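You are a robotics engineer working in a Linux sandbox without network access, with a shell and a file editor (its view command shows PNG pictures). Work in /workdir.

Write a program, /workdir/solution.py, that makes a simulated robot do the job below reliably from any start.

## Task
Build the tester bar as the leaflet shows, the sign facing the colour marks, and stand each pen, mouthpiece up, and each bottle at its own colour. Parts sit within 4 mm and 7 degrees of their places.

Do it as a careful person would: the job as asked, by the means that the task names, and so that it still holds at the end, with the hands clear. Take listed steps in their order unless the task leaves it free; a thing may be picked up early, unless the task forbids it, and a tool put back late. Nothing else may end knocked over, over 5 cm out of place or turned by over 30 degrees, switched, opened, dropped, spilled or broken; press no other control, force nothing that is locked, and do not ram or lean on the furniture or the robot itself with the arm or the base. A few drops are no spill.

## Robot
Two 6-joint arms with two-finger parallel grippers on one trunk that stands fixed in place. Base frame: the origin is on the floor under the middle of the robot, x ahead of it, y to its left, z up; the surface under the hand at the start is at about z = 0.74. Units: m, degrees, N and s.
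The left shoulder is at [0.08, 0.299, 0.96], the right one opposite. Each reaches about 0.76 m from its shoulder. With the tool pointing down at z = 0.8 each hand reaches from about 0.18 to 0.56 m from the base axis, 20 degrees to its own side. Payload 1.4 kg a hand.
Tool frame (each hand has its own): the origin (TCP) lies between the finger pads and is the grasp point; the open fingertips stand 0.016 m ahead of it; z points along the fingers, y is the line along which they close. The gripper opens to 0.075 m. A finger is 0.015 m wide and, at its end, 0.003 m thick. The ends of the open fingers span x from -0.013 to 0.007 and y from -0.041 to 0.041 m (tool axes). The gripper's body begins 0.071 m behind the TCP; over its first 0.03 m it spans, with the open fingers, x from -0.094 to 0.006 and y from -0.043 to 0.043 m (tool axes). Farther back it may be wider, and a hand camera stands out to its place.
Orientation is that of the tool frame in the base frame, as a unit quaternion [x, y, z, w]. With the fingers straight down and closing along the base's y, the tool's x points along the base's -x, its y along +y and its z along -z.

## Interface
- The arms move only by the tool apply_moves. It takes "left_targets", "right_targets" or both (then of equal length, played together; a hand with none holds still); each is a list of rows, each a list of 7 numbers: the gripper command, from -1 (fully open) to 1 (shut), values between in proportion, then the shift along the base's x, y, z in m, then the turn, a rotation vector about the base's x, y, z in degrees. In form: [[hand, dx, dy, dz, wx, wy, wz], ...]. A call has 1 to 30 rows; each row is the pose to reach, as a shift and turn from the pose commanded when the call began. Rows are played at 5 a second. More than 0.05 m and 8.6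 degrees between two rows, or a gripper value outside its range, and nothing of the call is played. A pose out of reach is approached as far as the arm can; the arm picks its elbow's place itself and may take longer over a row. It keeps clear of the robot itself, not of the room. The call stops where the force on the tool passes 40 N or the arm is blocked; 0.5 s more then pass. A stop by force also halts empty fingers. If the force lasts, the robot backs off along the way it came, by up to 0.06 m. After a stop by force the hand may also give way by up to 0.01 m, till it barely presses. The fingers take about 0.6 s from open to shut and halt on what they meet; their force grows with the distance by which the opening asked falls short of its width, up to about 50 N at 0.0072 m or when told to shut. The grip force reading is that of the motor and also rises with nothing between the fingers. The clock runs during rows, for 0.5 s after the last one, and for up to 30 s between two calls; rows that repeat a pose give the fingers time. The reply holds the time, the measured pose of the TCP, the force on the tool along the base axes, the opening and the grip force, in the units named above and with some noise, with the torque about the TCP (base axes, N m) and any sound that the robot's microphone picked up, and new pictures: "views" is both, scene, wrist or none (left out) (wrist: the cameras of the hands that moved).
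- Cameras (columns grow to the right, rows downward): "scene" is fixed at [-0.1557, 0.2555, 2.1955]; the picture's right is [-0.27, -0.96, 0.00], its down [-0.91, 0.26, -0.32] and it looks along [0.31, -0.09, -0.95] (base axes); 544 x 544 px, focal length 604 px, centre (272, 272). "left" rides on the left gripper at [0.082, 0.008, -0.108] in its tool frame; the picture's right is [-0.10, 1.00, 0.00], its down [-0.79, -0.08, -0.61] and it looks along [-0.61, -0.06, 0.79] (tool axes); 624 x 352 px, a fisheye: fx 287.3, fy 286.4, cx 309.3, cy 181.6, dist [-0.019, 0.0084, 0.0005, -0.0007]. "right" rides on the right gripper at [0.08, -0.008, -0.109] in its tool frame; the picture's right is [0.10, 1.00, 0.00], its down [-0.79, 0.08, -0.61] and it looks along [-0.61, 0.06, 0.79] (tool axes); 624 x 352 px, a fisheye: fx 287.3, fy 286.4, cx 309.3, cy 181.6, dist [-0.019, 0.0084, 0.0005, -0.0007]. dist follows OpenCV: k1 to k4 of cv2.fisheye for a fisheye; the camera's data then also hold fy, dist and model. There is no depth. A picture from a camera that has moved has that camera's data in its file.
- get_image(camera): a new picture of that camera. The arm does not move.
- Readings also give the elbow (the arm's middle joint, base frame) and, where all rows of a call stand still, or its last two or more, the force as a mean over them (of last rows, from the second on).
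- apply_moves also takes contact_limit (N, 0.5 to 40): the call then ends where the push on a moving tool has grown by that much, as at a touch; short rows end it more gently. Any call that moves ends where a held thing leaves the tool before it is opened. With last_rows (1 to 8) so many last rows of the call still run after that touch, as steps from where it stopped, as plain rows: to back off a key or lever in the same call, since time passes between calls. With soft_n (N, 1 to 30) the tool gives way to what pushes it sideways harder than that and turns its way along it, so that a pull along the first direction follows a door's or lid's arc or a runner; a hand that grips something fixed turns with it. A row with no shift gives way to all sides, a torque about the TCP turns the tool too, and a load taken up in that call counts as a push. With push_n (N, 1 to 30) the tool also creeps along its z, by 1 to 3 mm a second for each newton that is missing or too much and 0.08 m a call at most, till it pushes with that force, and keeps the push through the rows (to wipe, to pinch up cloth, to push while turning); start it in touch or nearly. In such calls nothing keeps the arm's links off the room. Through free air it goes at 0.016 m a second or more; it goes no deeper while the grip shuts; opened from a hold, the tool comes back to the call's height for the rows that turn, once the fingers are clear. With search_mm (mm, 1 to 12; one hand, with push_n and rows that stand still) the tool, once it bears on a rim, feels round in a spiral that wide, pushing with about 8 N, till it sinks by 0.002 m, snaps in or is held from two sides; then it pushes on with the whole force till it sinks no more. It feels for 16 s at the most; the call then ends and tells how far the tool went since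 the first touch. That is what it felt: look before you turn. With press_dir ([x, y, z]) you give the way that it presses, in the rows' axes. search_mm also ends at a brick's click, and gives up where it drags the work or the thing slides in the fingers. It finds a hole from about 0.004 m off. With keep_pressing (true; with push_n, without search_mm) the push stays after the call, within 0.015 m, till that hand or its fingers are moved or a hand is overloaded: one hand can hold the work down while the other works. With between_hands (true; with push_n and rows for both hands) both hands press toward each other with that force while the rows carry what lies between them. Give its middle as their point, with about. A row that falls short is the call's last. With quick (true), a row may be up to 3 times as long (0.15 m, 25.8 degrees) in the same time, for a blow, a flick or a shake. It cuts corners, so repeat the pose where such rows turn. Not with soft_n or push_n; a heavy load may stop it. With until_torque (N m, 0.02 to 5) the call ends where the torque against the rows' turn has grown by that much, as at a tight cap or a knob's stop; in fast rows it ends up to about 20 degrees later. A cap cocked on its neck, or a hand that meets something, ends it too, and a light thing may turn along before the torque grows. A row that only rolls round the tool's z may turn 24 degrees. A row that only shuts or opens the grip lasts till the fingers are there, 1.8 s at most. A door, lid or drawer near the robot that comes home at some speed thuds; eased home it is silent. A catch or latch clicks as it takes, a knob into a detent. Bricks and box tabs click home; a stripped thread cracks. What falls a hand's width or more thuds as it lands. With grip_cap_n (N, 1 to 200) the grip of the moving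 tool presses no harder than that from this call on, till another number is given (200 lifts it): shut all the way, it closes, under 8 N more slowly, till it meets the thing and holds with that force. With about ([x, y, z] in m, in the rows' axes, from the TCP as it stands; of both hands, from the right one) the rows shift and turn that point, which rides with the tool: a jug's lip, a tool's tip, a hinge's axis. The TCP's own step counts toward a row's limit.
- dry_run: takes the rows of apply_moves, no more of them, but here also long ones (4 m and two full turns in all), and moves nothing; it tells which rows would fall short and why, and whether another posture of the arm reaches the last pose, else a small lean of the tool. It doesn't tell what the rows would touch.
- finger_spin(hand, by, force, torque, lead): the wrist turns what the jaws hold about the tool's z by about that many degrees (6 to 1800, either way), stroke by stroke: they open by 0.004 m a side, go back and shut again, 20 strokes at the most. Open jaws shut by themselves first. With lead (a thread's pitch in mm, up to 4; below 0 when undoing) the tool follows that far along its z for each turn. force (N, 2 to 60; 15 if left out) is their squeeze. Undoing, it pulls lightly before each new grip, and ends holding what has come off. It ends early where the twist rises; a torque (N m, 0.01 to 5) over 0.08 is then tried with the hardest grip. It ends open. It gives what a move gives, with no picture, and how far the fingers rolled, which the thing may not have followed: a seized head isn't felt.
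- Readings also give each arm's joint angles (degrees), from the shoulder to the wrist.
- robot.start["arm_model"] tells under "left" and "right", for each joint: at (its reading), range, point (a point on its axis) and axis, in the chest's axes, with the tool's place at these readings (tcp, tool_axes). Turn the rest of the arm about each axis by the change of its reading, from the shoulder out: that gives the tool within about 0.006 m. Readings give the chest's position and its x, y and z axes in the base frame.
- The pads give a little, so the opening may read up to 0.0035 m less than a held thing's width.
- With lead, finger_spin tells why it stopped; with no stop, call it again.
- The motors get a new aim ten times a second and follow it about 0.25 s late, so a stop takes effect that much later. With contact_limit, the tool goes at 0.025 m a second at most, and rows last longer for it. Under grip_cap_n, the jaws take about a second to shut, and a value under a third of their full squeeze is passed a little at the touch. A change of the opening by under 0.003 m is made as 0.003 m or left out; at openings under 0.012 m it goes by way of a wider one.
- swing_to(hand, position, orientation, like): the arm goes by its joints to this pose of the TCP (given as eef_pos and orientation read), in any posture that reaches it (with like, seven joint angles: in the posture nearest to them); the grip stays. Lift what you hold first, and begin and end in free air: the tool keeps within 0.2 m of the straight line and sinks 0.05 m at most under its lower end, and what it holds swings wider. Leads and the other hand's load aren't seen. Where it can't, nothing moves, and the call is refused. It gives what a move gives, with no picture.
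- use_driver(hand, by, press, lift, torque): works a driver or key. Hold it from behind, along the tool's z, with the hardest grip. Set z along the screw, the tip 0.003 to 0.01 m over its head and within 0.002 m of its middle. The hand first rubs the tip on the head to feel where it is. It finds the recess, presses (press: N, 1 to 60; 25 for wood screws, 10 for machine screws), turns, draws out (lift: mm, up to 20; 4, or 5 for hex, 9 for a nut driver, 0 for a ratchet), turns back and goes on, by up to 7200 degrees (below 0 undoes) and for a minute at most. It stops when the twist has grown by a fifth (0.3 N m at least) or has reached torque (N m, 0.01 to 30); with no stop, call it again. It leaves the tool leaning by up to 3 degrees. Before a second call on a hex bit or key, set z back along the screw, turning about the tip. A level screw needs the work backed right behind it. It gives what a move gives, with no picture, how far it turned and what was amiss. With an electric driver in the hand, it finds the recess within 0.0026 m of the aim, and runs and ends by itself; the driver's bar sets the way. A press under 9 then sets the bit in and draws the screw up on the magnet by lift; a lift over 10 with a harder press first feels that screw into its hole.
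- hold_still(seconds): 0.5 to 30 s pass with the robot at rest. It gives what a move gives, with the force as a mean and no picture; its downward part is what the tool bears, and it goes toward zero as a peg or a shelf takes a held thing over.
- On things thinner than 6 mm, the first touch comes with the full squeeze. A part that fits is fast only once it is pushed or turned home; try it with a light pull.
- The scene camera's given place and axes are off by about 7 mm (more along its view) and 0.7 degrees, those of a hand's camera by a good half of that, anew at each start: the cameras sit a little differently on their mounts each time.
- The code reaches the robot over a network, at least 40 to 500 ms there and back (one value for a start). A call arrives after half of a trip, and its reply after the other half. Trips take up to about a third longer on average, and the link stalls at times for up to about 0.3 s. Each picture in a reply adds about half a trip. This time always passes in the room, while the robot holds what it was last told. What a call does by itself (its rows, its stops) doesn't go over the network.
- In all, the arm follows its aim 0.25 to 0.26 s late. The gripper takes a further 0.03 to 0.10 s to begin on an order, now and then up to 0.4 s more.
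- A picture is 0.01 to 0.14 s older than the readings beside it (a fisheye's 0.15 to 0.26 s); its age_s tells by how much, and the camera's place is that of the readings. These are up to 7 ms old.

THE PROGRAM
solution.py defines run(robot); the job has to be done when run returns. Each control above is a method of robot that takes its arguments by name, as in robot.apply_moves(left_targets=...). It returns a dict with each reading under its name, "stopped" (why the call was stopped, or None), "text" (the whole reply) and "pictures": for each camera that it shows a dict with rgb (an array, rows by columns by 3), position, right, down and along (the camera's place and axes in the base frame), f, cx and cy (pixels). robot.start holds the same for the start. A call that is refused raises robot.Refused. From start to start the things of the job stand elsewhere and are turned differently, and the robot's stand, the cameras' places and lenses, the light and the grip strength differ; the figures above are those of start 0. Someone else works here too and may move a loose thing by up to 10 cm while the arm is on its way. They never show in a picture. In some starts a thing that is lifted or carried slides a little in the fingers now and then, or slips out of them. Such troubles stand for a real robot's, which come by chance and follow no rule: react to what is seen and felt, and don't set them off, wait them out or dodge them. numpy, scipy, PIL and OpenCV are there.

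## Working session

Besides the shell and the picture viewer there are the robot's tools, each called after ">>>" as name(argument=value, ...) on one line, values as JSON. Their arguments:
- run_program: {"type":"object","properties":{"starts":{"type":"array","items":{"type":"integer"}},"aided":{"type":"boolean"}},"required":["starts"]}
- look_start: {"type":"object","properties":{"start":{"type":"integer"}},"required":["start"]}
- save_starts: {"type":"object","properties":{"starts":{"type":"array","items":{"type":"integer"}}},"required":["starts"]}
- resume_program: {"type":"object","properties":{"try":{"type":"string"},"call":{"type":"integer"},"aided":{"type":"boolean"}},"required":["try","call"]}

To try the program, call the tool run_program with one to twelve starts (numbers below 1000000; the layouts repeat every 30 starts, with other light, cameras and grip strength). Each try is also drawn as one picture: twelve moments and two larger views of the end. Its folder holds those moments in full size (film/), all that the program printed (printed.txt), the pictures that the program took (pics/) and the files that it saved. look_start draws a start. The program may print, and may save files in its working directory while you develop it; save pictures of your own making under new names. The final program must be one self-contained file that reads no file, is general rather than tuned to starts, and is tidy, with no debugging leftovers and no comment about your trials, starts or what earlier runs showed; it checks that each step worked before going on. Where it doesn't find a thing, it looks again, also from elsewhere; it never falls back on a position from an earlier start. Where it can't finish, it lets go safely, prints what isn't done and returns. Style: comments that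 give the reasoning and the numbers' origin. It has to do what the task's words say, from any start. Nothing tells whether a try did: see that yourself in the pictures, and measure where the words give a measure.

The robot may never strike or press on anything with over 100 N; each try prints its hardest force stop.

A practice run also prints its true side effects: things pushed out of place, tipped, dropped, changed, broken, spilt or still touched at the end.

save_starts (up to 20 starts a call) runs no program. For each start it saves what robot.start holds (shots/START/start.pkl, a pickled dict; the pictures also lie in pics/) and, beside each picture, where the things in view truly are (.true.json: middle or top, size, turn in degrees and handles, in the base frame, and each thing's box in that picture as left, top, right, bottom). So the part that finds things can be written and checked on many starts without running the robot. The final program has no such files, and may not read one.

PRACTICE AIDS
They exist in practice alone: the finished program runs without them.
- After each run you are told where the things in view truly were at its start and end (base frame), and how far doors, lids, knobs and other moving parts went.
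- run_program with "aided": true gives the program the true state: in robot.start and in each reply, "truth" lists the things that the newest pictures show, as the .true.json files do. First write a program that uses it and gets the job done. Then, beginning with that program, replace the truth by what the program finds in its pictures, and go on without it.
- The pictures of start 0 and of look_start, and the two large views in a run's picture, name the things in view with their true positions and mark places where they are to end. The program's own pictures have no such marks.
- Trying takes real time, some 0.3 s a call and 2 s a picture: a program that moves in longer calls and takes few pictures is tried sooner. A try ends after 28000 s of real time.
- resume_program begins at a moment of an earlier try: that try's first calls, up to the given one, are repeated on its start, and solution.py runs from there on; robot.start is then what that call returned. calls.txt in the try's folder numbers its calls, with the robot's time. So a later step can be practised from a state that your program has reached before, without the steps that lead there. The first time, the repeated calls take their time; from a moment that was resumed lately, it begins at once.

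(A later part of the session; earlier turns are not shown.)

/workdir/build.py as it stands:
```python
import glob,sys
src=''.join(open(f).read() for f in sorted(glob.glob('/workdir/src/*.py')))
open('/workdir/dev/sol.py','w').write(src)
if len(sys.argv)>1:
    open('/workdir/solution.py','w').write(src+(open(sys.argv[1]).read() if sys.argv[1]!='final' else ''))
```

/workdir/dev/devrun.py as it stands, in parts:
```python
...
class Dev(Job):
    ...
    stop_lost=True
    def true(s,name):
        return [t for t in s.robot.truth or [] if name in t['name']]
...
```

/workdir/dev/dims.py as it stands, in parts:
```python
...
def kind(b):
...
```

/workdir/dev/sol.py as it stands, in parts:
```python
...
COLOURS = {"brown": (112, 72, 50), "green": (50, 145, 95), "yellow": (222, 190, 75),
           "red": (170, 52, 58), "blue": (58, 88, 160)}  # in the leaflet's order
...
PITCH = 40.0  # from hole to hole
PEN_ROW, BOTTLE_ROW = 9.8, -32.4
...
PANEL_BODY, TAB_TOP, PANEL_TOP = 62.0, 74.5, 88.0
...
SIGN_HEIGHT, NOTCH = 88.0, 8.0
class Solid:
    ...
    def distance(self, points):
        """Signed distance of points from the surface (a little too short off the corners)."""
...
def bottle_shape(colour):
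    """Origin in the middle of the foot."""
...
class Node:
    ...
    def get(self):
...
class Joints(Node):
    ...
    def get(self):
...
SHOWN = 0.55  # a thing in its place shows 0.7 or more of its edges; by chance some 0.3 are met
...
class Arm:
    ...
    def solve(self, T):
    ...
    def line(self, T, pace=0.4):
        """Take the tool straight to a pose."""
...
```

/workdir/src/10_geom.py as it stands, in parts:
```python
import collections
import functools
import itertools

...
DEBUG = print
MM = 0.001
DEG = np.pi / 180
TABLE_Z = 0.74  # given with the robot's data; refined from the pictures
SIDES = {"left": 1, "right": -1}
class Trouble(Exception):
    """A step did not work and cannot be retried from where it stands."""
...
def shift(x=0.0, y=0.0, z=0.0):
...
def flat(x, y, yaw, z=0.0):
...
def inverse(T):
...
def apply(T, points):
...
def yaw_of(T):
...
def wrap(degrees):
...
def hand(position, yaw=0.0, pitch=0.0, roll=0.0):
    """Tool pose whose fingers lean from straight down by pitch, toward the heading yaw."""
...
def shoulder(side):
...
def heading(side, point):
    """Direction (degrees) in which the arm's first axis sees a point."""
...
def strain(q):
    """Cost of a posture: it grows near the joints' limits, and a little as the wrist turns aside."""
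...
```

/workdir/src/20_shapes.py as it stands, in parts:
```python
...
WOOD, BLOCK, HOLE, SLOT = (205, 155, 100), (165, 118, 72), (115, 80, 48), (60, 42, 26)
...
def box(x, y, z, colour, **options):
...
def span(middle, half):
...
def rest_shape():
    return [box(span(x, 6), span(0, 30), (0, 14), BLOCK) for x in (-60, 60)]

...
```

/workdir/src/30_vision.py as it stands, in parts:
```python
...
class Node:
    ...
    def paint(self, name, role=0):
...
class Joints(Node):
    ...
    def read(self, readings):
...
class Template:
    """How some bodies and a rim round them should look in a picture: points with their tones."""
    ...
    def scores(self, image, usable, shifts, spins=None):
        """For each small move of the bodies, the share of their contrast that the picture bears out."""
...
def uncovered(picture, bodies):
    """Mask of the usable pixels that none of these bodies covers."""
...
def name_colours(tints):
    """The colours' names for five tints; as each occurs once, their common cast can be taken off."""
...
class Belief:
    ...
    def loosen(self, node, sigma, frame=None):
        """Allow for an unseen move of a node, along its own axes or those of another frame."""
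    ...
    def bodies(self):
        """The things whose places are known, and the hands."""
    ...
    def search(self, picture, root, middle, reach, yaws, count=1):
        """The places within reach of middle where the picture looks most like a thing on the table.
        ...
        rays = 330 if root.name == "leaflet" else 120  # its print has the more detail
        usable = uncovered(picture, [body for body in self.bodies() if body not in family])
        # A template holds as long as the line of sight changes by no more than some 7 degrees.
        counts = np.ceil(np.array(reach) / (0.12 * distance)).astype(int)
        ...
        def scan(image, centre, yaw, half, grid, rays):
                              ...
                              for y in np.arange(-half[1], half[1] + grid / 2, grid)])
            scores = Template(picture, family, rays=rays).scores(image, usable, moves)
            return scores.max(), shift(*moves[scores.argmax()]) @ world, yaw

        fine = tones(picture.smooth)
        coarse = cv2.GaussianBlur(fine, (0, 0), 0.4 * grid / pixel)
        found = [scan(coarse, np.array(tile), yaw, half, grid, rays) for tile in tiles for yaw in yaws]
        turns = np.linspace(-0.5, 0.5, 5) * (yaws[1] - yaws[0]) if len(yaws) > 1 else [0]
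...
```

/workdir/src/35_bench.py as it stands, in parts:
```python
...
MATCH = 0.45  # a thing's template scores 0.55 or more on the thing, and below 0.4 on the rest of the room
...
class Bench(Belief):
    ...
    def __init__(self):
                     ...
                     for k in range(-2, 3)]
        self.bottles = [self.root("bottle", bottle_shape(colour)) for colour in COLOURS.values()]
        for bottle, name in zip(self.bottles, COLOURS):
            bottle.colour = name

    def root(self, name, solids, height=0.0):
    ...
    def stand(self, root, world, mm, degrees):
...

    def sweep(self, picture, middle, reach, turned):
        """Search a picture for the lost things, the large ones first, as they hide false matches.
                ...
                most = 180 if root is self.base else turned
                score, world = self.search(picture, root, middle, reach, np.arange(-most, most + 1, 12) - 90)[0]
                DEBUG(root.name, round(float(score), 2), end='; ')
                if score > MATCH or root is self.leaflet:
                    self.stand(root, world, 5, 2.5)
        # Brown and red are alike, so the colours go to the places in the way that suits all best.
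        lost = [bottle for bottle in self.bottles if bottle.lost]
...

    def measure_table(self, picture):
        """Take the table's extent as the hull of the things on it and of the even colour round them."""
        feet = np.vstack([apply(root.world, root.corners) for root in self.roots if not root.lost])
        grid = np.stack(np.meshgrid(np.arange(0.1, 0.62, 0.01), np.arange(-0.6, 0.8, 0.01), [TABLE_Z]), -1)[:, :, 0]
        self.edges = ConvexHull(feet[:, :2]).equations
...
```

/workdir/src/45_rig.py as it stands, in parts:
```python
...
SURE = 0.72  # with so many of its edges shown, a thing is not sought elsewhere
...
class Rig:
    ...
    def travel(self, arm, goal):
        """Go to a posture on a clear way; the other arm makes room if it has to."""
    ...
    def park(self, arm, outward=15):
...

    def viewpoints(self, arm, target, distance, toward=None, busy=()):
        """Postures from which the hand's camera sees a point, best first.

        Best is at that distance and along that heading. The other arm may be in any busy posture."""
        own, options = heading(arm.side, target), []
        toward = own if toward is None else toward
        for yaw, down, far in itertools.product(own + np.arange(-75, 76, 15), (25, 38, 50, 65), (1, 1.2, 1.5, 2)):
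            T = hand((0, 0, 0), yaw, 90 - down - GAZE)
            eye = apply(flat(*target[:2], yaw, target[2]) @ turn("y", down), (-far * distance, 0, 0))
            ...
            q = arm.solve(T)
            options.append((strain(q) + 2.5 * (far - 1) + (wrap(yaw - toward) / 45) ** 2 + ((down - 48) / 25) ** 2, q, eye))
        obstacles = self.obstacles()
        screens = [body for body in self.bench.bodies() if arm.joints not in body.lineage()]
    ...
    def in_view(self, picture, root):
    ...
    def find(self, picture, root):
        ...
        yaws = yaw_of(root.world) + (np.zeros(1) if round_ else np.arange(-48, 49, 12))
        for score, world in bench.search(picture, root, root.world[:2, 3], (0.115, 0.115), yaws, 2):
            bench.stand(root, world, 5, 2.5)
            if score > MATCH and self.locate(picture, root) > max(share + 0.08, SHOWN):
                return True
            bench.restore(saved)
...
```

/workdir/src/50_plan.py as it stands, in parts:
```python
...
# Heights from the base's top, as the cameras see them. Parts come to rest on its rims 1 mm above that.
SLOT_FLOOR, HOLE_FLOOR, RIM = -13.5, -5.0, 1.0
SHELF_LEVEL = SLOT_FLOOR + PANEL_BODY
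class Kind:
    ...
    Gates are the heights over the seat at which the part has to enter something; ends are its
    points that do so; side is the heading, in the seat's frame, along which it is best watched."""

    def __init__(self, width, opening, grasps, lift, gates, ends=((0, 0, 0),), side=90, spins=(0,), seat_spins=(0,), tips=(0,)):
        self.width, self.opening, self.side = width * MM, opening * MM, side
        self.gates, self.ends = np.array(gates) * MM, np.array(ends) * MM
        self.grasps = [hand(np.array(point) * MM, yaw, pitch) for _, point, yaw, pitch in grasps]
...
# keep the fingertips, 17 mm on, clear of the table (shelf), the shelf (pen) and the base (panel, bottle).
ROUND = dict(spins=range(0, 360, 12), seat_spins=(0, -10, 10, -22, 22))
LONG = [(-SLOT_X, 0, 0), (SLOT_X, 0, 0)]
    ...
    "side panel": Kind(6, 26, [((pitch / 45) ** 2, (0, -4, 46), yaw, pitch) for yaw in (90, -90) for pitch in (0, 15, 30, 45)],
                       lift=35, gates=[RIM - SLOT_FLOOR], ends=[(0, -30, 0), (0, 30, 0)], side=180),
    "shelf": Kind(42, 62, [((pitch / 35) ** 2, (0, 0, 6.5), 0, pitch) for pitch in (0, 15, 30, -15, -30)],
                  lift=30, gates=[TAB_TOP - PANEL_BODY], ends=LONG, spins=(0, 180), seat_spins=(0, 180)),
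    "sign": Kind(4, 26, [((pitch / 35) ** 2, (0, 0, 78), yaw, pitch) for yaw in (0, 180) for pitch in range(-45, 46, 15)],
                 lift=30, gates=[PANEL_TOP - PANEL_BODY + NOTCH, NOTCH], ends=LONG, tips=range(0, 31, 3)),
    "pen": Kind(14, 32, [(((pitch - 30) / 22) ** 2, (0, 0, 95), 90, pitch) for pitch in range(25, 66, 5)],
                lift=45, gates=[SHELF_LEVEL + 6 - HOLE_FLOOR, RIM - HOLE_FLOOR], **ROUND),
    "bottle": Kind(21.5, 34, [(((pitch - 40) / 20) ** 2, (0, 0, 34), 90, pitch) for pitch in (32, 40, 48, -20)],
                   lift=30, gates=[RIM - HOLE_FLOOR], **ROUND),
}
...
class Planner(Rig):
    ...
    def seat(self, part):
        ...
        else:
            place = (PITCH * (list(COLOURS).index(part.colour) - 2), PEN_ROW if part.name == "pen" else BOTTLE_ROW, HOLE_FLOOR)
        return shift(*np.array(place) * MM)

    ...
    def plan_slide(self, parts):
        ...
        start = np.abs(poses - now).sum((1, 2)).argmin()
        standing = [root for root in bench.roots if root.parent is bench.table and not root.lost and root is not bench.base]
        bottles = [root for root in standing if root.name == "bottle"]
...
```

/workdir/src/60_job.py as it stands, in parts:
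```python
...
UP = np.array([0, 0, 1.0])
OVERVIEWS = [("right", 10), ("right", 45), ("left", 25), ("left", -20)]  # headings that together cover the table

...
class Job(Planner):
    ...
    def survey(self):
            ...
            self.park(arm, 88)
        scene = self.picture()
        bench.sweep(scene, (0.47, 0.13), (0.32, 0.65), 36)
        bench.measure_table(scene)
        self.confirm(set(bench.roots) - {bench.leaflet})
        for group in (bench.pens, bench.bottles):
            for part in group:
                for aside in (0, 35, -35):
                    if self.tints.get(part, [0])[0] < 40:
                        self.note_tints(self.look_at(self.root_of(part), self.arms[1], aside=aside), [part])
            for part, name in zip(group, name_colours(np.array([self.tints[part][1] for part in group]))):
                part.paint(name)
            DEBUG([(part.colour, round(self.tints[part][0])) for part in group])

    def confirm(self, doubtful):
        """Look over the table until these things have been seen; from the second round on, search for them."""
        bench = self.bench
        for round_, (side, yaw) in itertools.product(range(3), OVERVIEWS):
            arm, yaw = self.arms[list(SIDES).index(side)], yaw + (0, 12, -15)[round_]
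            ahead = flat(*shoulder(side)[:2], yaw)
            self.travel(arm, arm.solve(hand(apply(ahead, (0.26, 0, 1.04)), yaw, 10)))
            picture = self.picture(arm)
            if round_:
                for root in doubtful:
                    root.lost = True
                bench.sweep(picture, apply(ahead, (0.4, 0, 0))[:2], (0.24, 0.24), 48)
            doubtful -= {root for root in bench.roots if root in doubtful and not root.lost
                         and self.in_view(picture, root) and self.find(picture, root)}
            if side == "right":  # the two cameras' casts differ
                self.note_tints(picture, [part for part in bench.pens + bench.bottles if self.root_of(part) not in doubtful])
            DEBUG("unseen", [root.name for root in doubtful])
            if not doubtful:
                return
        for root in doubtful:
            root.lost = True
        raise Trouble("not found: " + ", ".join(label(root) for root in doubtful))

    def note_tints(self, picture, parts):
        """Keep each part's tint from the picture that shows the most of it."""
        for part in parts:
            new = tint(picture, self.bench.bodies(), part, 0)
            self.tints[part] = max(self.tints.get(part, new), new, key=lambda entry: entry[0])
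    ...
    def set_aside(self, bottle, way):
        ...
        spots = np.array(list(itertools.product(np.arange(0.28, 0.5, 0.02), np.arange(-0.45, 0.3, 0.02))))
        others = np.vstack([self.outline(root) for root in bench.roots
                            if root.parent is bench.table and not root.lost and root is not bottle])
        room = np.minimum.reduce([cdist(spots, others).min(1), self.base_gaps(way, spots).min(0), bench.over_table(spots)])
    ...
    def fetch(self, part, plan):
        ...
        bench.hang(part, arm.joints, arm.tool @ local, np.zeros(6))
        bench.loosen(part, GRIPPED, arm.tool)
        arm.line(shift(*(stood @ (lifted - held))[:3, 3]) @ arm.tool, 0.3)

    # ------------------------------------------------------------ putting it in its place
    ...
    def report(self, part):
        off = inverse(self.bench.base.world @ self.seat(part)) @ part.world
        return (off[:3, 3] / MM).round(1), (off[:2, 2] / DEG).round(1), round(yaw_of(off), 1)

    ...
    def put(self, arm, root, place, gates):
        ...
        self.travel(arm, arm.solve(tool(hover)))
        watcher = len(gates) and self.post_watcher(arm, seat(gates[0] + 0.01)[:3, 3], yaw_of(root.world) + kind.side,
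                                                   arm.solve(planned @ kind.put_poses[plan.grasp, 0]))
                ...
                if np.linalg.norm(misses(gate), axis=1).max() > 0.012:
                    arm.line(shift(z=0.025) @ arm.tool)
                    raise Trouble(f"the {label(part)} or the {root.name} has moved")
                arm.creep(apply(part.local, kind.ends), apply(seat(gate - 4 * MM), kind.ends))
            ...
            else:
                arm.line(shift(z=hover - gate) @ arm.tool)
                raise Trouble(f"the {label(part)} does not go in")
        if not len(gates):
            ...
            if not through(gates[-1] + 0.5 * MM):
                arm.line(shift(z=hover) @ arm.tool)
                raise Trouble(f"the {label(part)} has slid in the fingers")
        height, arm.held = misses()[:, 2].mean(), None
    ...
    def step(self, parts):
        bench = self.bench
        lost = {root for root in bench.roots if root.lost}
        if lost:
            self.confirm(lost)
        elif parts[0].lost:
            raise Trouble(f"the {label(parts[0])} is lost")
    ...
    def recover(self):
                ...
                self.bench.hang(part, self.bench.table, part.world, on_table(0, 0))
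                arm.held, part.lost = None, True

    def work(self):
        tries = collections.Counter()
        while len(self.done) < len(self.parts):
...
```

```bash
cd /workdir && python3 - <<'E'
import re
def sub(f,a,b,n=1):
    s=open(f).read(); assert s.count(a)>=1,(f,a); open(f,'w').write(s.replace(a,b) if n==0 else s.replace(a,b,n))
f='src/35_bench.py'
sub(f,'''        self.bottles = [self.root("bottle", bottle_shape(colour)) for colour in COLOURS.values()]
        for bottle, name in zip(self.bottles, COLOURS):
            bottle.colour = name
''','''        # Brown comes last, as the search for it would also take the red bottle if that were still unclaimed.
        self.bottles = [self.root("bottle", bottle_shape(colour)) for colour in reversed(COLOURS.values())]
        for bottle, name in zip(self.bottles, reversed(COLOURS)):
            bottle.colour = name
''')
s=open(f).read()
a=s.index('    def sweep('); b=s.index('    def measure_table')
s=s[:a]+'''    def standing(self):
        return [root for root in self.roots if root.parent is self.table and not root.lost]

    def matches(self, picture, root, middle, reach, yaws):
        """The places where a picture shows a thing and no other thing stands, best first."""
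        for score, world in self.search(picture, root, middle, reach, yaws, 3):
            middle = apply(world, root.centre)
            DEBUG(root.colour or root.name, round(float(score), 2), end='; ')
            if score > MATCH and all(other.hull.distance(apply(inverse(other.world), [*middle[:2], TABLE_Z + 6 * MM])) > 5 * MM
                                     for other in self.standing() if other is not root):
                yield world

    def sweep(self, picture, middle, reach, turned):
        """Search a picture for the lost things, the large ones first, as they hide false matches.

        The stands are sought facing the robot, or turned by up to so many degrees. Returns the things placed."""
        lost = [root for root in self.roots if root.lost]
        for root in lost:
            most = {"base": 180, "bottle": 0}.get(root.name, turned)
            yaws = np.arange(-most, most + 1, 12) - 90
            if root is self.leaflet:  # it only counts as an obstacle, so its best match will do
                self.stand(root, self.search(picture, root, middle, reach, yaws)[0][1], 5, 2.5)
                continue
            for world in itertools.islice(self.matches(picture, root, middle, reach, yaws), 1):
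                self.stand(root, world, 5, 2.5)
        return [root for root in lost if not root.lost and root is not self.leaflet]

'''+s[b:]
s=s.replace('for root in self.roots if not root.lost])\n        grid','for root in self.standing()])\n        grid')
open(f,'w').write(s)

f='src/45_rig.py'
sub(f,'''        for score, world in bench.search(picture, root, root.world[:2, 3], (0.115, 0.115), yaws, 2):
            bench.stand(root, world, 5, 2.5)
            if score > MATCH and self.locate(picture, root) > max(share + 0.08, SHOWN):
''','''        for world in bench.matches(picture, root, root.world[:2, 3], (0.115, 0.115), yaws):
            bench.stand(root, world, 5, 2.5)
            if self.locate(picture, root) > max(share + 0.08, SHOWN):
''')
sub(f,'''    def viewpoints(self, arm, target, distance, toward=None, busy=()):
        """Postures from which the hand's camera sees a point, best first.

        Best is at that distance and along that heading. The other arm may be in any busy posture."""
        own, options = heading(arm.side, target), []
        toward = own if toward is None else toward
        for yaw, down, far in itertools.product(own + np.arange(-75, 76, 15), (25, 38, 50, 65), (1, 1.2, 1.5, 2)):
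''','''    def viewpoints(self, arm, target, distance, toward, busy=()):
        """Postures from which the hand's camera sees a point, best first.

        Best is at that distance and along one of those headings. The other arm may be in any busy posture."""
        own, options = heading(arm.side, target), []
        for yaw, down, far in itertools.product(own + np.arange(-90, 91, 15), (25, 38, 50, 65), (1, 1.2, 1.5, 2)):
''')
sub(f,'''            options.append((strain(q) + 2.5 * (far - 1) + (wrap(yaw - toward) / 45) ** 2 + ((down - 48) / 25) ** 2, q, eye))
''','''            aside = np.abs(wrap(yaw - np.array(toward))).min()
            options.append((strain(q) + 2.5 * (far - 1) + (aside / 35) ** 2 + ((down - 48) / 25) ** 2, q, eye))
''')

f='src/50_plan.py'
sub(f,'SLOT_FLOOR, HOLE_FLOOR, RIM = -13.5, -5.0, 1.0','SLOT_FLOOR, PEN_FLOOR, BOTTLE_FLOOR, RIM = -13.5, -5.0, -9.5, 1.0')
sub(f,'''    points that do so; side is the heading, in the seat's frame, along which it is best watched."""

    def __init__(self, width, opening, grasps, lift, gates, ends=((0, 0, 0),), side=90, spins=(0,), seat_spins=(0,), tips=(0,)):
        self.width, self.opening, self.side = width * MM, opening * MM, side
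''','''    points that do so; sides are the headings, in the seat's frame, along which it is best watched."""

    def __init__(self, width, opening, grasps, lift, gates, sides, ends=((0, 0, 0),), spins=(0,), seat_spins=(0,), tips=(0,)):
        self.width, self.opening, self.sides = width * MM, opening * MM, np.array(sides)
''')
sub(f,'ends=[(0, -30, 0), (0, 30, 0)], side=180)','sides=(0, 180), ends=[(0, -30, 0), (0, 30, 0)])')
sub(f,'gates=[TAB_TOP - PANEL_BODY], ends','gates=[TAB_TOP - PANEL_BODY], sides=(90, -90), ends')
sub(f,'NOTCH, NOTCH], ends','NOTCH, NOTCH], sides=(90, -90), ends')
sub(f,'gates=[SHELF_LEVEL + 6 - HOLE_FLOOR, RIM - HOLE_FLOOR], **ROUND','gates=[SHELF_LEVEL + 6 - PEN_FLOOR, RIM - PEN_FLOOR], **ROUND')
sub(f,'gates=[RIM - HOLE_FLOOR], **ROUND','gates=[RIM - BOTTLE_FLOOR], **ROUND')
sub(f,'ROUND = dict(spins','ROUND = dict(sides=(120, 150, 60, 30), spins')
sub(f,'''            place = (PITCH * (list(COLOURS).index(part.colour) - 2), PEN_ROW if part.name == "pen" else BOTTLE_ROW, HOLE_FLOOR)
''','''            row = (PEN_ROW, PEN_FLOOR) if part.name == "pen" else (BOTTLE_ROW, BOTTLE_FLOOR)
            place = (PITCH * (list(COLOURS).index(part.colour) - 2), *row)
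''')
sub(f,'standing = [root for root in bench.roots if root.parent is bench.table and not root.lost and root is not bench.base]','standing = [root for root in bench.standing() if root is not bench.base]')

f='src/60_job.py'
s=open(f).read()
a=s.index('        scene = self.picture()'); b=s.index('    def note_tints')
s=s[:a]+'''        scene = self.picture()
        doubtful = bench.sweep(scene, *WHOLE_TABLE, 36)
        bench.measure_table(scene)
        for side, yaw in OVERVIEWS:
            if doubtful:
                picture, seen = self.overview(side, yaw, doubtful)
                doubtful = [root for root in doubtful if root not in seen]
                if side == "right":  # the two cameras' casts differ
                    self.note_tints(picture, [part for part in bench.pens + bench.bottles if self.root_of(part) in seen])
                DEBUG("unseen", [label(root) for root in doubtful])
        self.confirm(doubtful)
        self.hunt()
        for group in (bench.pens, bench.bottles):
            for part in group:
                for aside in (0, 35, -35):
                    if self.tints.get(part, [0])[0] < 40:
                        self.note_tints(self.look_at(self.root_of(part), self.arms[1], aside=aside), [part])
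            for part, name in zip(group, name_colours(np.array([self.tints[part][1] for part in group]))):
                part.paint(name)
            DEBUG([(part.colour, round(self.tints[part][0])) for part in group])

    def overview(self, side, yaw, roots):
        """Look over the table along a heading. Returns the picture and those of the things that it confirms."""
        arm = self.arms[list(SIDES).index(side)]
        self.travel(arm, arm.solve(hand(apply(flat(*shoulder(side)[:2], yaw), (0.23, 0, 1.04)), yaw, 5)))
        picture = self.picture(arm)
        return picture, [root for root in roots if self.in_view(picture, root) and self.find(picture, root)
                         and self.shares[None] >= SURE]

    def confirm(self, roots):
        """Look at some things from near by. Those that are not there count as lost."""
        for root in roots:
            arm = min(self.arms, key=lambda arm: np.linalg.norm(root.world[:3, 3] - shoulder(arm.side)) + bool(arm.held))
            with contextlib.suppress(Trouble):
                self.look_at(root, arm)

    def hunt(self):
        """Search for the lost things: from above, then with the hands' cameras."""
        bench = self.bench
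        for side, yaw in [("scene", 0), *OVERVIEWS, *[(side, yaw - 18) for side, yaw in OVERVIEWS]]:
            if not any(root.lost for root in bench.roots):
                break
            if side == "scene":
                for arm in self.arms:
                    self.park(arm, 88)
                picture, area = self.picture(), WHOLE_TABLE
                for root in bench.standing():  # the closer looks have since corrected the things, but not this camera
                    self.locate(picture, root)
            else:
                picture, _ = self.overview(side, yaw, bench.standing()[1:])
                area = apply(flat(*shoulder(side)[:2], yaw), (0.36, 0, 0))[:2], (0.24, 0.24)
            self.confirm(bench.sweep(picture, *area, 48))
        if any(root.lost for root in bench.roots):
            raise Trouble("not found: " + ", ".join(label(root) for root in bench.roots if root.lost))

'''+s[b:]
s=s.replace('OVERVIEWS = [','WHOLE_TABLE = (0.47, 0.13), (0.32, 0.65)  # the middle and the reach of a search, wider than the hands reach\nOVERVIEWS = [')
s=s.replace('''np.vstack([self.outline(root) for root in bench.roots
                            if root.parent is bench.table and not root.lost and root is not bottle])''','''np.vstack([self.outline(root) for root in bench.standing() if root is not bottle])''')
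s=s.replace('yaw_of(root.world) + kind.side,','yaw_of(root.world) + kind.sides,')
s=s.replace('''        lost = {root for root in bench.roots if root.lost}
        if lost:
            self.confirm(lost)
''','''        if any(root.lost for root in bench.roots):
            self.hunt()
''')
s=s.replace('''        bench.loosen(part, GRIPPED, arm.tool)
        arm.line(shift(*(stood @ (lifted - held))[:3, 3]) @ arm.tool, 0.3)
''','''        bench.loosen(part, SLIDING if tip else GRIPPED, arm.tool)
        arm.line(shift(*(stood @ (lifted - held))[:3, 3]) @ arm.tool, 0.3)
        self.lift_clear(arm)

    def lift_clear(self, arm):
        """Raise a held part straight out of the tester bar, if it is in it or close over it."""
        base, part = self.bench.base, arm.held
        foot = apply(inverse(base.world), part.world[:3, 3])
        if np.all(np.abs(foot[:2]) < (0.135, 0.065)):
            rise = self.seat(part)[2, 3] + KINDS[part.name].gates[0] + 0.025 - foot[2]
            if rise > 3 * MM:
                arm.line(shift(z=rise) @ arm.tool, 0.3)
''')
s=s.replace('''                    arm.line(shift(z=0.025) @ arm.tool)
                    raise''','''                    raise''').replace('''                arm.line(shift(z=hover - gate) @ arm.tool)
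''','').replace('''                arm.line(shift(z=hover) @ arm.tool)
''','')
s=s.replace('''                arm.held, part.lost = None, True
''','''                arm.held, part.lost = None, True
            elif part:
                self.lift_clear(arm)
''')
s=s.replace('''        return (off[:3, 3] / MM).round(1), (off[:2, 2] / DEG).round(1), round(yaw_of(off), 1)''','''        return (off[:3, 3] / MM).round(1), (off[:2, 2] / DEG).round(1), round(yaw_of(off), 1), self.true_off(part)''')
open(f,'w').write(s)
sub('src/10_geom.py','import collections\n','import collections\nimport contextlib\n')
sub('dev/devrun.py','''    def true(s,name):''','''    def true_off(s,part):
        T=s.robot.truth or []; b=[t for t in T if t['name']=='tester bar base']
        key={'side panel':'side panel','shelf':'pen shelf','sign':'sign','pen':'tester pen','bottle':'tester bottle'}[part.name]
        c=[t for t in T if t['name'].endswith(key)]
        if not b or not c: return ''
        W=flat(*b[0]['centre'][:2],b[0]['yaw'],.7605); mid=apply(part.world,part.centre)
        t=min(c,key=lambda t:np.linalg.norm(t['centre']-mid))
        return 'T',((apply(inverse(W),t['centre'])-apply(s.seat(part),part.centre))/MM).round().astype(int).tolist(),t.get('tilt')
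    def true(s,name):''')
E
python3 build.py; OMP_NUM_THREADS=1 python3 dev/tbrown.py 2>&1 | cut -c1-330; cat solution.py
```

```text
base 0.91; panel block 0.89; shelf rest 0.78; sign block 0.79; pen block 0.82; blue 0.75; red 0.77; yellow 0.73; green 0.61; brown 0.83; 
blue False [-11.   7.] red False [-11.   7.] yellow False [-12.   9.] green False [-13.   7.] brown False [-11.   8.] [(0.75, array([-11.,   7.])), (0.64, array([-10.,   5.])), (0.34, array([137.,  71.])), (0.32, array([-240.,   93.]))] 0.758146
base 0.92; panel block 0.88; shelf rest 0.78; sign block 0.77; pen block 0.83; blue 0.72; red 0.76; yellow 0.8; green 0.65; brown 0.85; 
blue False [ 6. 22.] red False [ 9. 23.] yellow False [ 7. 24.] green False [ 7. 24.] brown False [ 8. 22.] [(0.72, array([ 6., 22.])), (0.35, array([ 72., 115.])), (0.31, array([ -69., -388.])), (0.29, array([-240.,  461.]))] 0.71574306
base 0.92; panel block 0.82; shelf rest 0.77; sign block 0.76; pen block 0.82; blue 0.77; red 0.85; yellow 0.81; green 0.7; brown 0.88; 
blue False [-10.  15.] red False [-13.  16.] yellow False [-11.  15.] green False [-9. 16.] brown False [-12.  17.] [(0.77, array([-10.,  15.])), (0.29, array([-151.,  762.])), (0.28, array([-147.,  511.])), (0.24, array([ 256., -186.]))] 0.7690966
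base 0.92; panel block 0.83; shelf rest 0.82; sign block 0.74; pen block 0.82; blue 0.65; red 0.68; yellow 0.74; green 0.58; brown 0.75; brown 0.5; brown 0.45; 
blue False [-5. 12.] red False [-3. 11.] yellow False [-3. 12.] green False [-4. 12.] brown True [127. 341.] [(0.65, array([-5., 12.])), (0.29, array([-158.,  640.])), (0.27, array([-162., -259.])), (0.21, array([-157.,  431.]))] 0.64295936
import sys; sys.path.insert(0,'/workdir/dev')
from devrun import *
def run(robot):
    whole(robot)
```

```bash
cd /workdir && python3 - <<'E'
def sub(f,a,b,n=1):
    s=open(f).read(); assert s.count(a)>=1,(f,a); open(f,'w').write(s.replace(a,b) if n==0 else s.replace(a,b,n))
f='src/30_vision.py'
sub(f,'''        usable = uncovered(picture, [body for body in self.bodies() if body not in family])
        # A template holds''','''        others = [body for body in self.bodies() if body not in family]
        usable = uncovered(picture, others)
        # A template holds''')
sub(f,'''            scores = Template(picture, family, rays=rays).scores(image, usable, moves)
''','''            scores = Template(picture, family, rays=rays).scores(image, usable, moves)
            feet = apply(world, root.centre) * (1, 1, 0) + (0, 0, TABLE_Z + 6 * MM) + moves
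            for body in others:  # two things cannot stand on one spot
                if body.parent is root.parent:
                    scores[body.hull.distance(apply(inverse(body.world), feet)) < 6 * MM] = 0
''')
f='src/35_bench.py'
s=open(f).read()
a=s.index('    def matches('); b=s.index('    def sweep(')
s=s[:a]+s[b:]
a=s.index('            yaws = np.arange(-most'); b=s.index('        return [root for root in lost if')
s=s[:a]+'''            score, world = self.search(picture, root, middle, reach, np.arange(-most, most + 1, 12) - 90)[0]
            DEBUG(root.colour or root.name, round(float(score), 2), end='; ')
            if score > MATCH or root is self.leaflet:  # this only counts as an obstacle, so its best match will do
                self.stand(root, world, 5, 2.5)
'''+s[b:]
open(f,'w').write(s)
f='src/45_rig.py'
sub(f,'''        for world in bench.matches(picture, root, root.world[:2, 3], (0.115, 0.115), yaws):
            bench.stand(root, world, 5, 2.5)
            if self.locate(picture, root) > max(share + 0.08, SHOWN):
''','''        for score, world in bench.search(picture, root, root.world[:2, 3], (0.115, 0.115), yaws, 2):
            bench.stand(root, world, 5, 2.5)
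            if score > MATCH and self.locate(picture, root) > max(share + 0.08, SHOWN):
''')
sub('src/20_shapes.py','''    return [box(span(x, 6), span(0, 30), (0, 14), BLOCK) for x in (-60, 60)]''','''    return [box(span(x, 6), span(0, 30), (0, 14), BLOCK) for x in (-60, 60)] + [box(span(0, 80), span(0, 8), (0, 6), BLOCK)]''')
E
python3 build.py; OMP_NUM_THREADS=1 python3 dev/tbrown.py 2>&1 | cut -c1-200; python3 - <<'E'
import cv2
a=cv2.imread('/workdir/runs/015_start2/o162.jpg'); b=cv2.imread('/workdir/runs/015_start2/o126.jpg');c=cv2.imread('/workdir/runs/015_start2/o128.jpg')
import numpy as np
cv2.imwrite('/tmp/a.png',np.hstack([cv2.resize(a[240:400,190:350],None,fx=4,fy=4,interpolation=cv2.INTER_CUBIC),cv2.resize(b,None,fx=.7,fy=.7)[:320].repeat(2,0)[:, :]]) if 0 else cv2.resize(a[240:400,190:350],None,fx=4,fy=4,interpolation=cv2.INTER_CUBIC))
E
```

```text
leaflet 0.58; base 0.91; panel block 0.89; shelf rest 0.78; sign block 0.79; pen block 0.82; blue 0.75; red 0.77; yellow 0.73; green 0.61; brown 0.83; 
blue False [-11.   7.] red False [-11.   7.] yellow False [-12.   9.] green False [-13.   7.] brown False [-11.   8.] [(0.75, array([-11.,   7.])), (0.64, array([-10.,   5.])), (0.34, array([137.,  71
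leaflet 0.59; base 0.92; panel block 0.88; shelf rest 0.78; sign block 0.77; pen block 0.83; blue 0.72; red 0.76; yellow 0.8; green 0.65; brown 0.85; 
blue False [ 6. 22.] red False [ 9. 23.] yellow False [ 7. 24.] green False [ 7. 24.] brown False [ 8. 22.] [(0.72, array([ 6., 22.])), (0.31, array([ -69., -388.])), (0.29, array([-240.,  461.])), (0
leaflet 0.55; base 0.92; panel block 0.82; shelf rest 0.77; sign block 0.76; pen block 0.82; blue 0.77; red 0.85; yellow 0.81; green 0.7; brown 0.88; 
blue False [-10.  15.] red False [-13.  16.] yellow False [-11.  15.] green False [-9. 16.] brown False [-12.  17.] [(0.77, array([-10.,  15.])), (0.29, array([-151.,  762.])), (0.28, array([-147.,  5
leaflet 0.64; base 0.92; panel block 0.83; shelf rest 0.82; sign block 0.74; pen block 0.82; blue 0.65; red 0.68; yellow 0.74; green 0.58; brown 0.8; 
blue False [-5. 12.] red False [-3. 11.] yellow False [-3. 12.] green False [-4. 12.] brown False [-4. 12.] [(0.65, array([-5., 12.])), (0.29, array([-158.,  640.])), (0.27, array([-162., -259.])), (0
```

View /tmp/a.png

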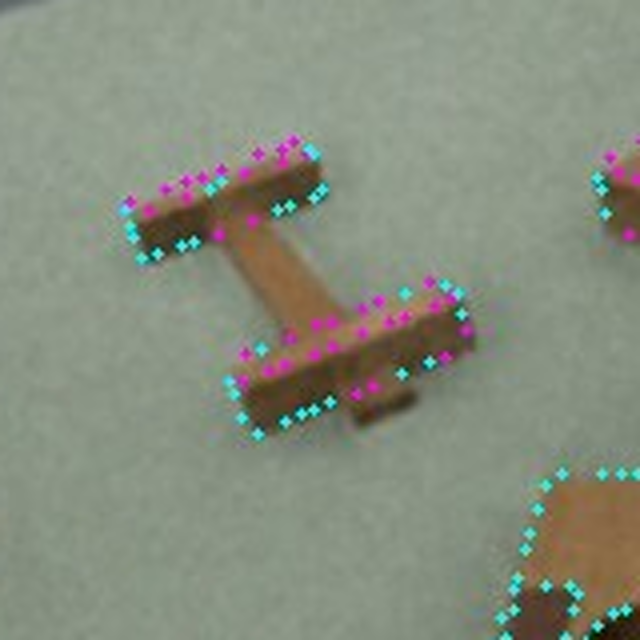

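```bash
cd /workdir && sed -i 's/span(0, 80), span(0, 8), (0, 6), BLOCK/span(0, 80), span(0, 8), (0, 4), BLOCK/' src/20_shapes.py && python3 build.py; (nohup sh -c 'for i in $(seq 1 60); do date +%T; free -m | sed -n 2p; ps -eo rss,pcpu,cmd | grep -i python | grep -v grep | cut -c1-80; sleep 120; done' > /tmp/mon.txt 2>&1 &)
```

```text
(no output)
```

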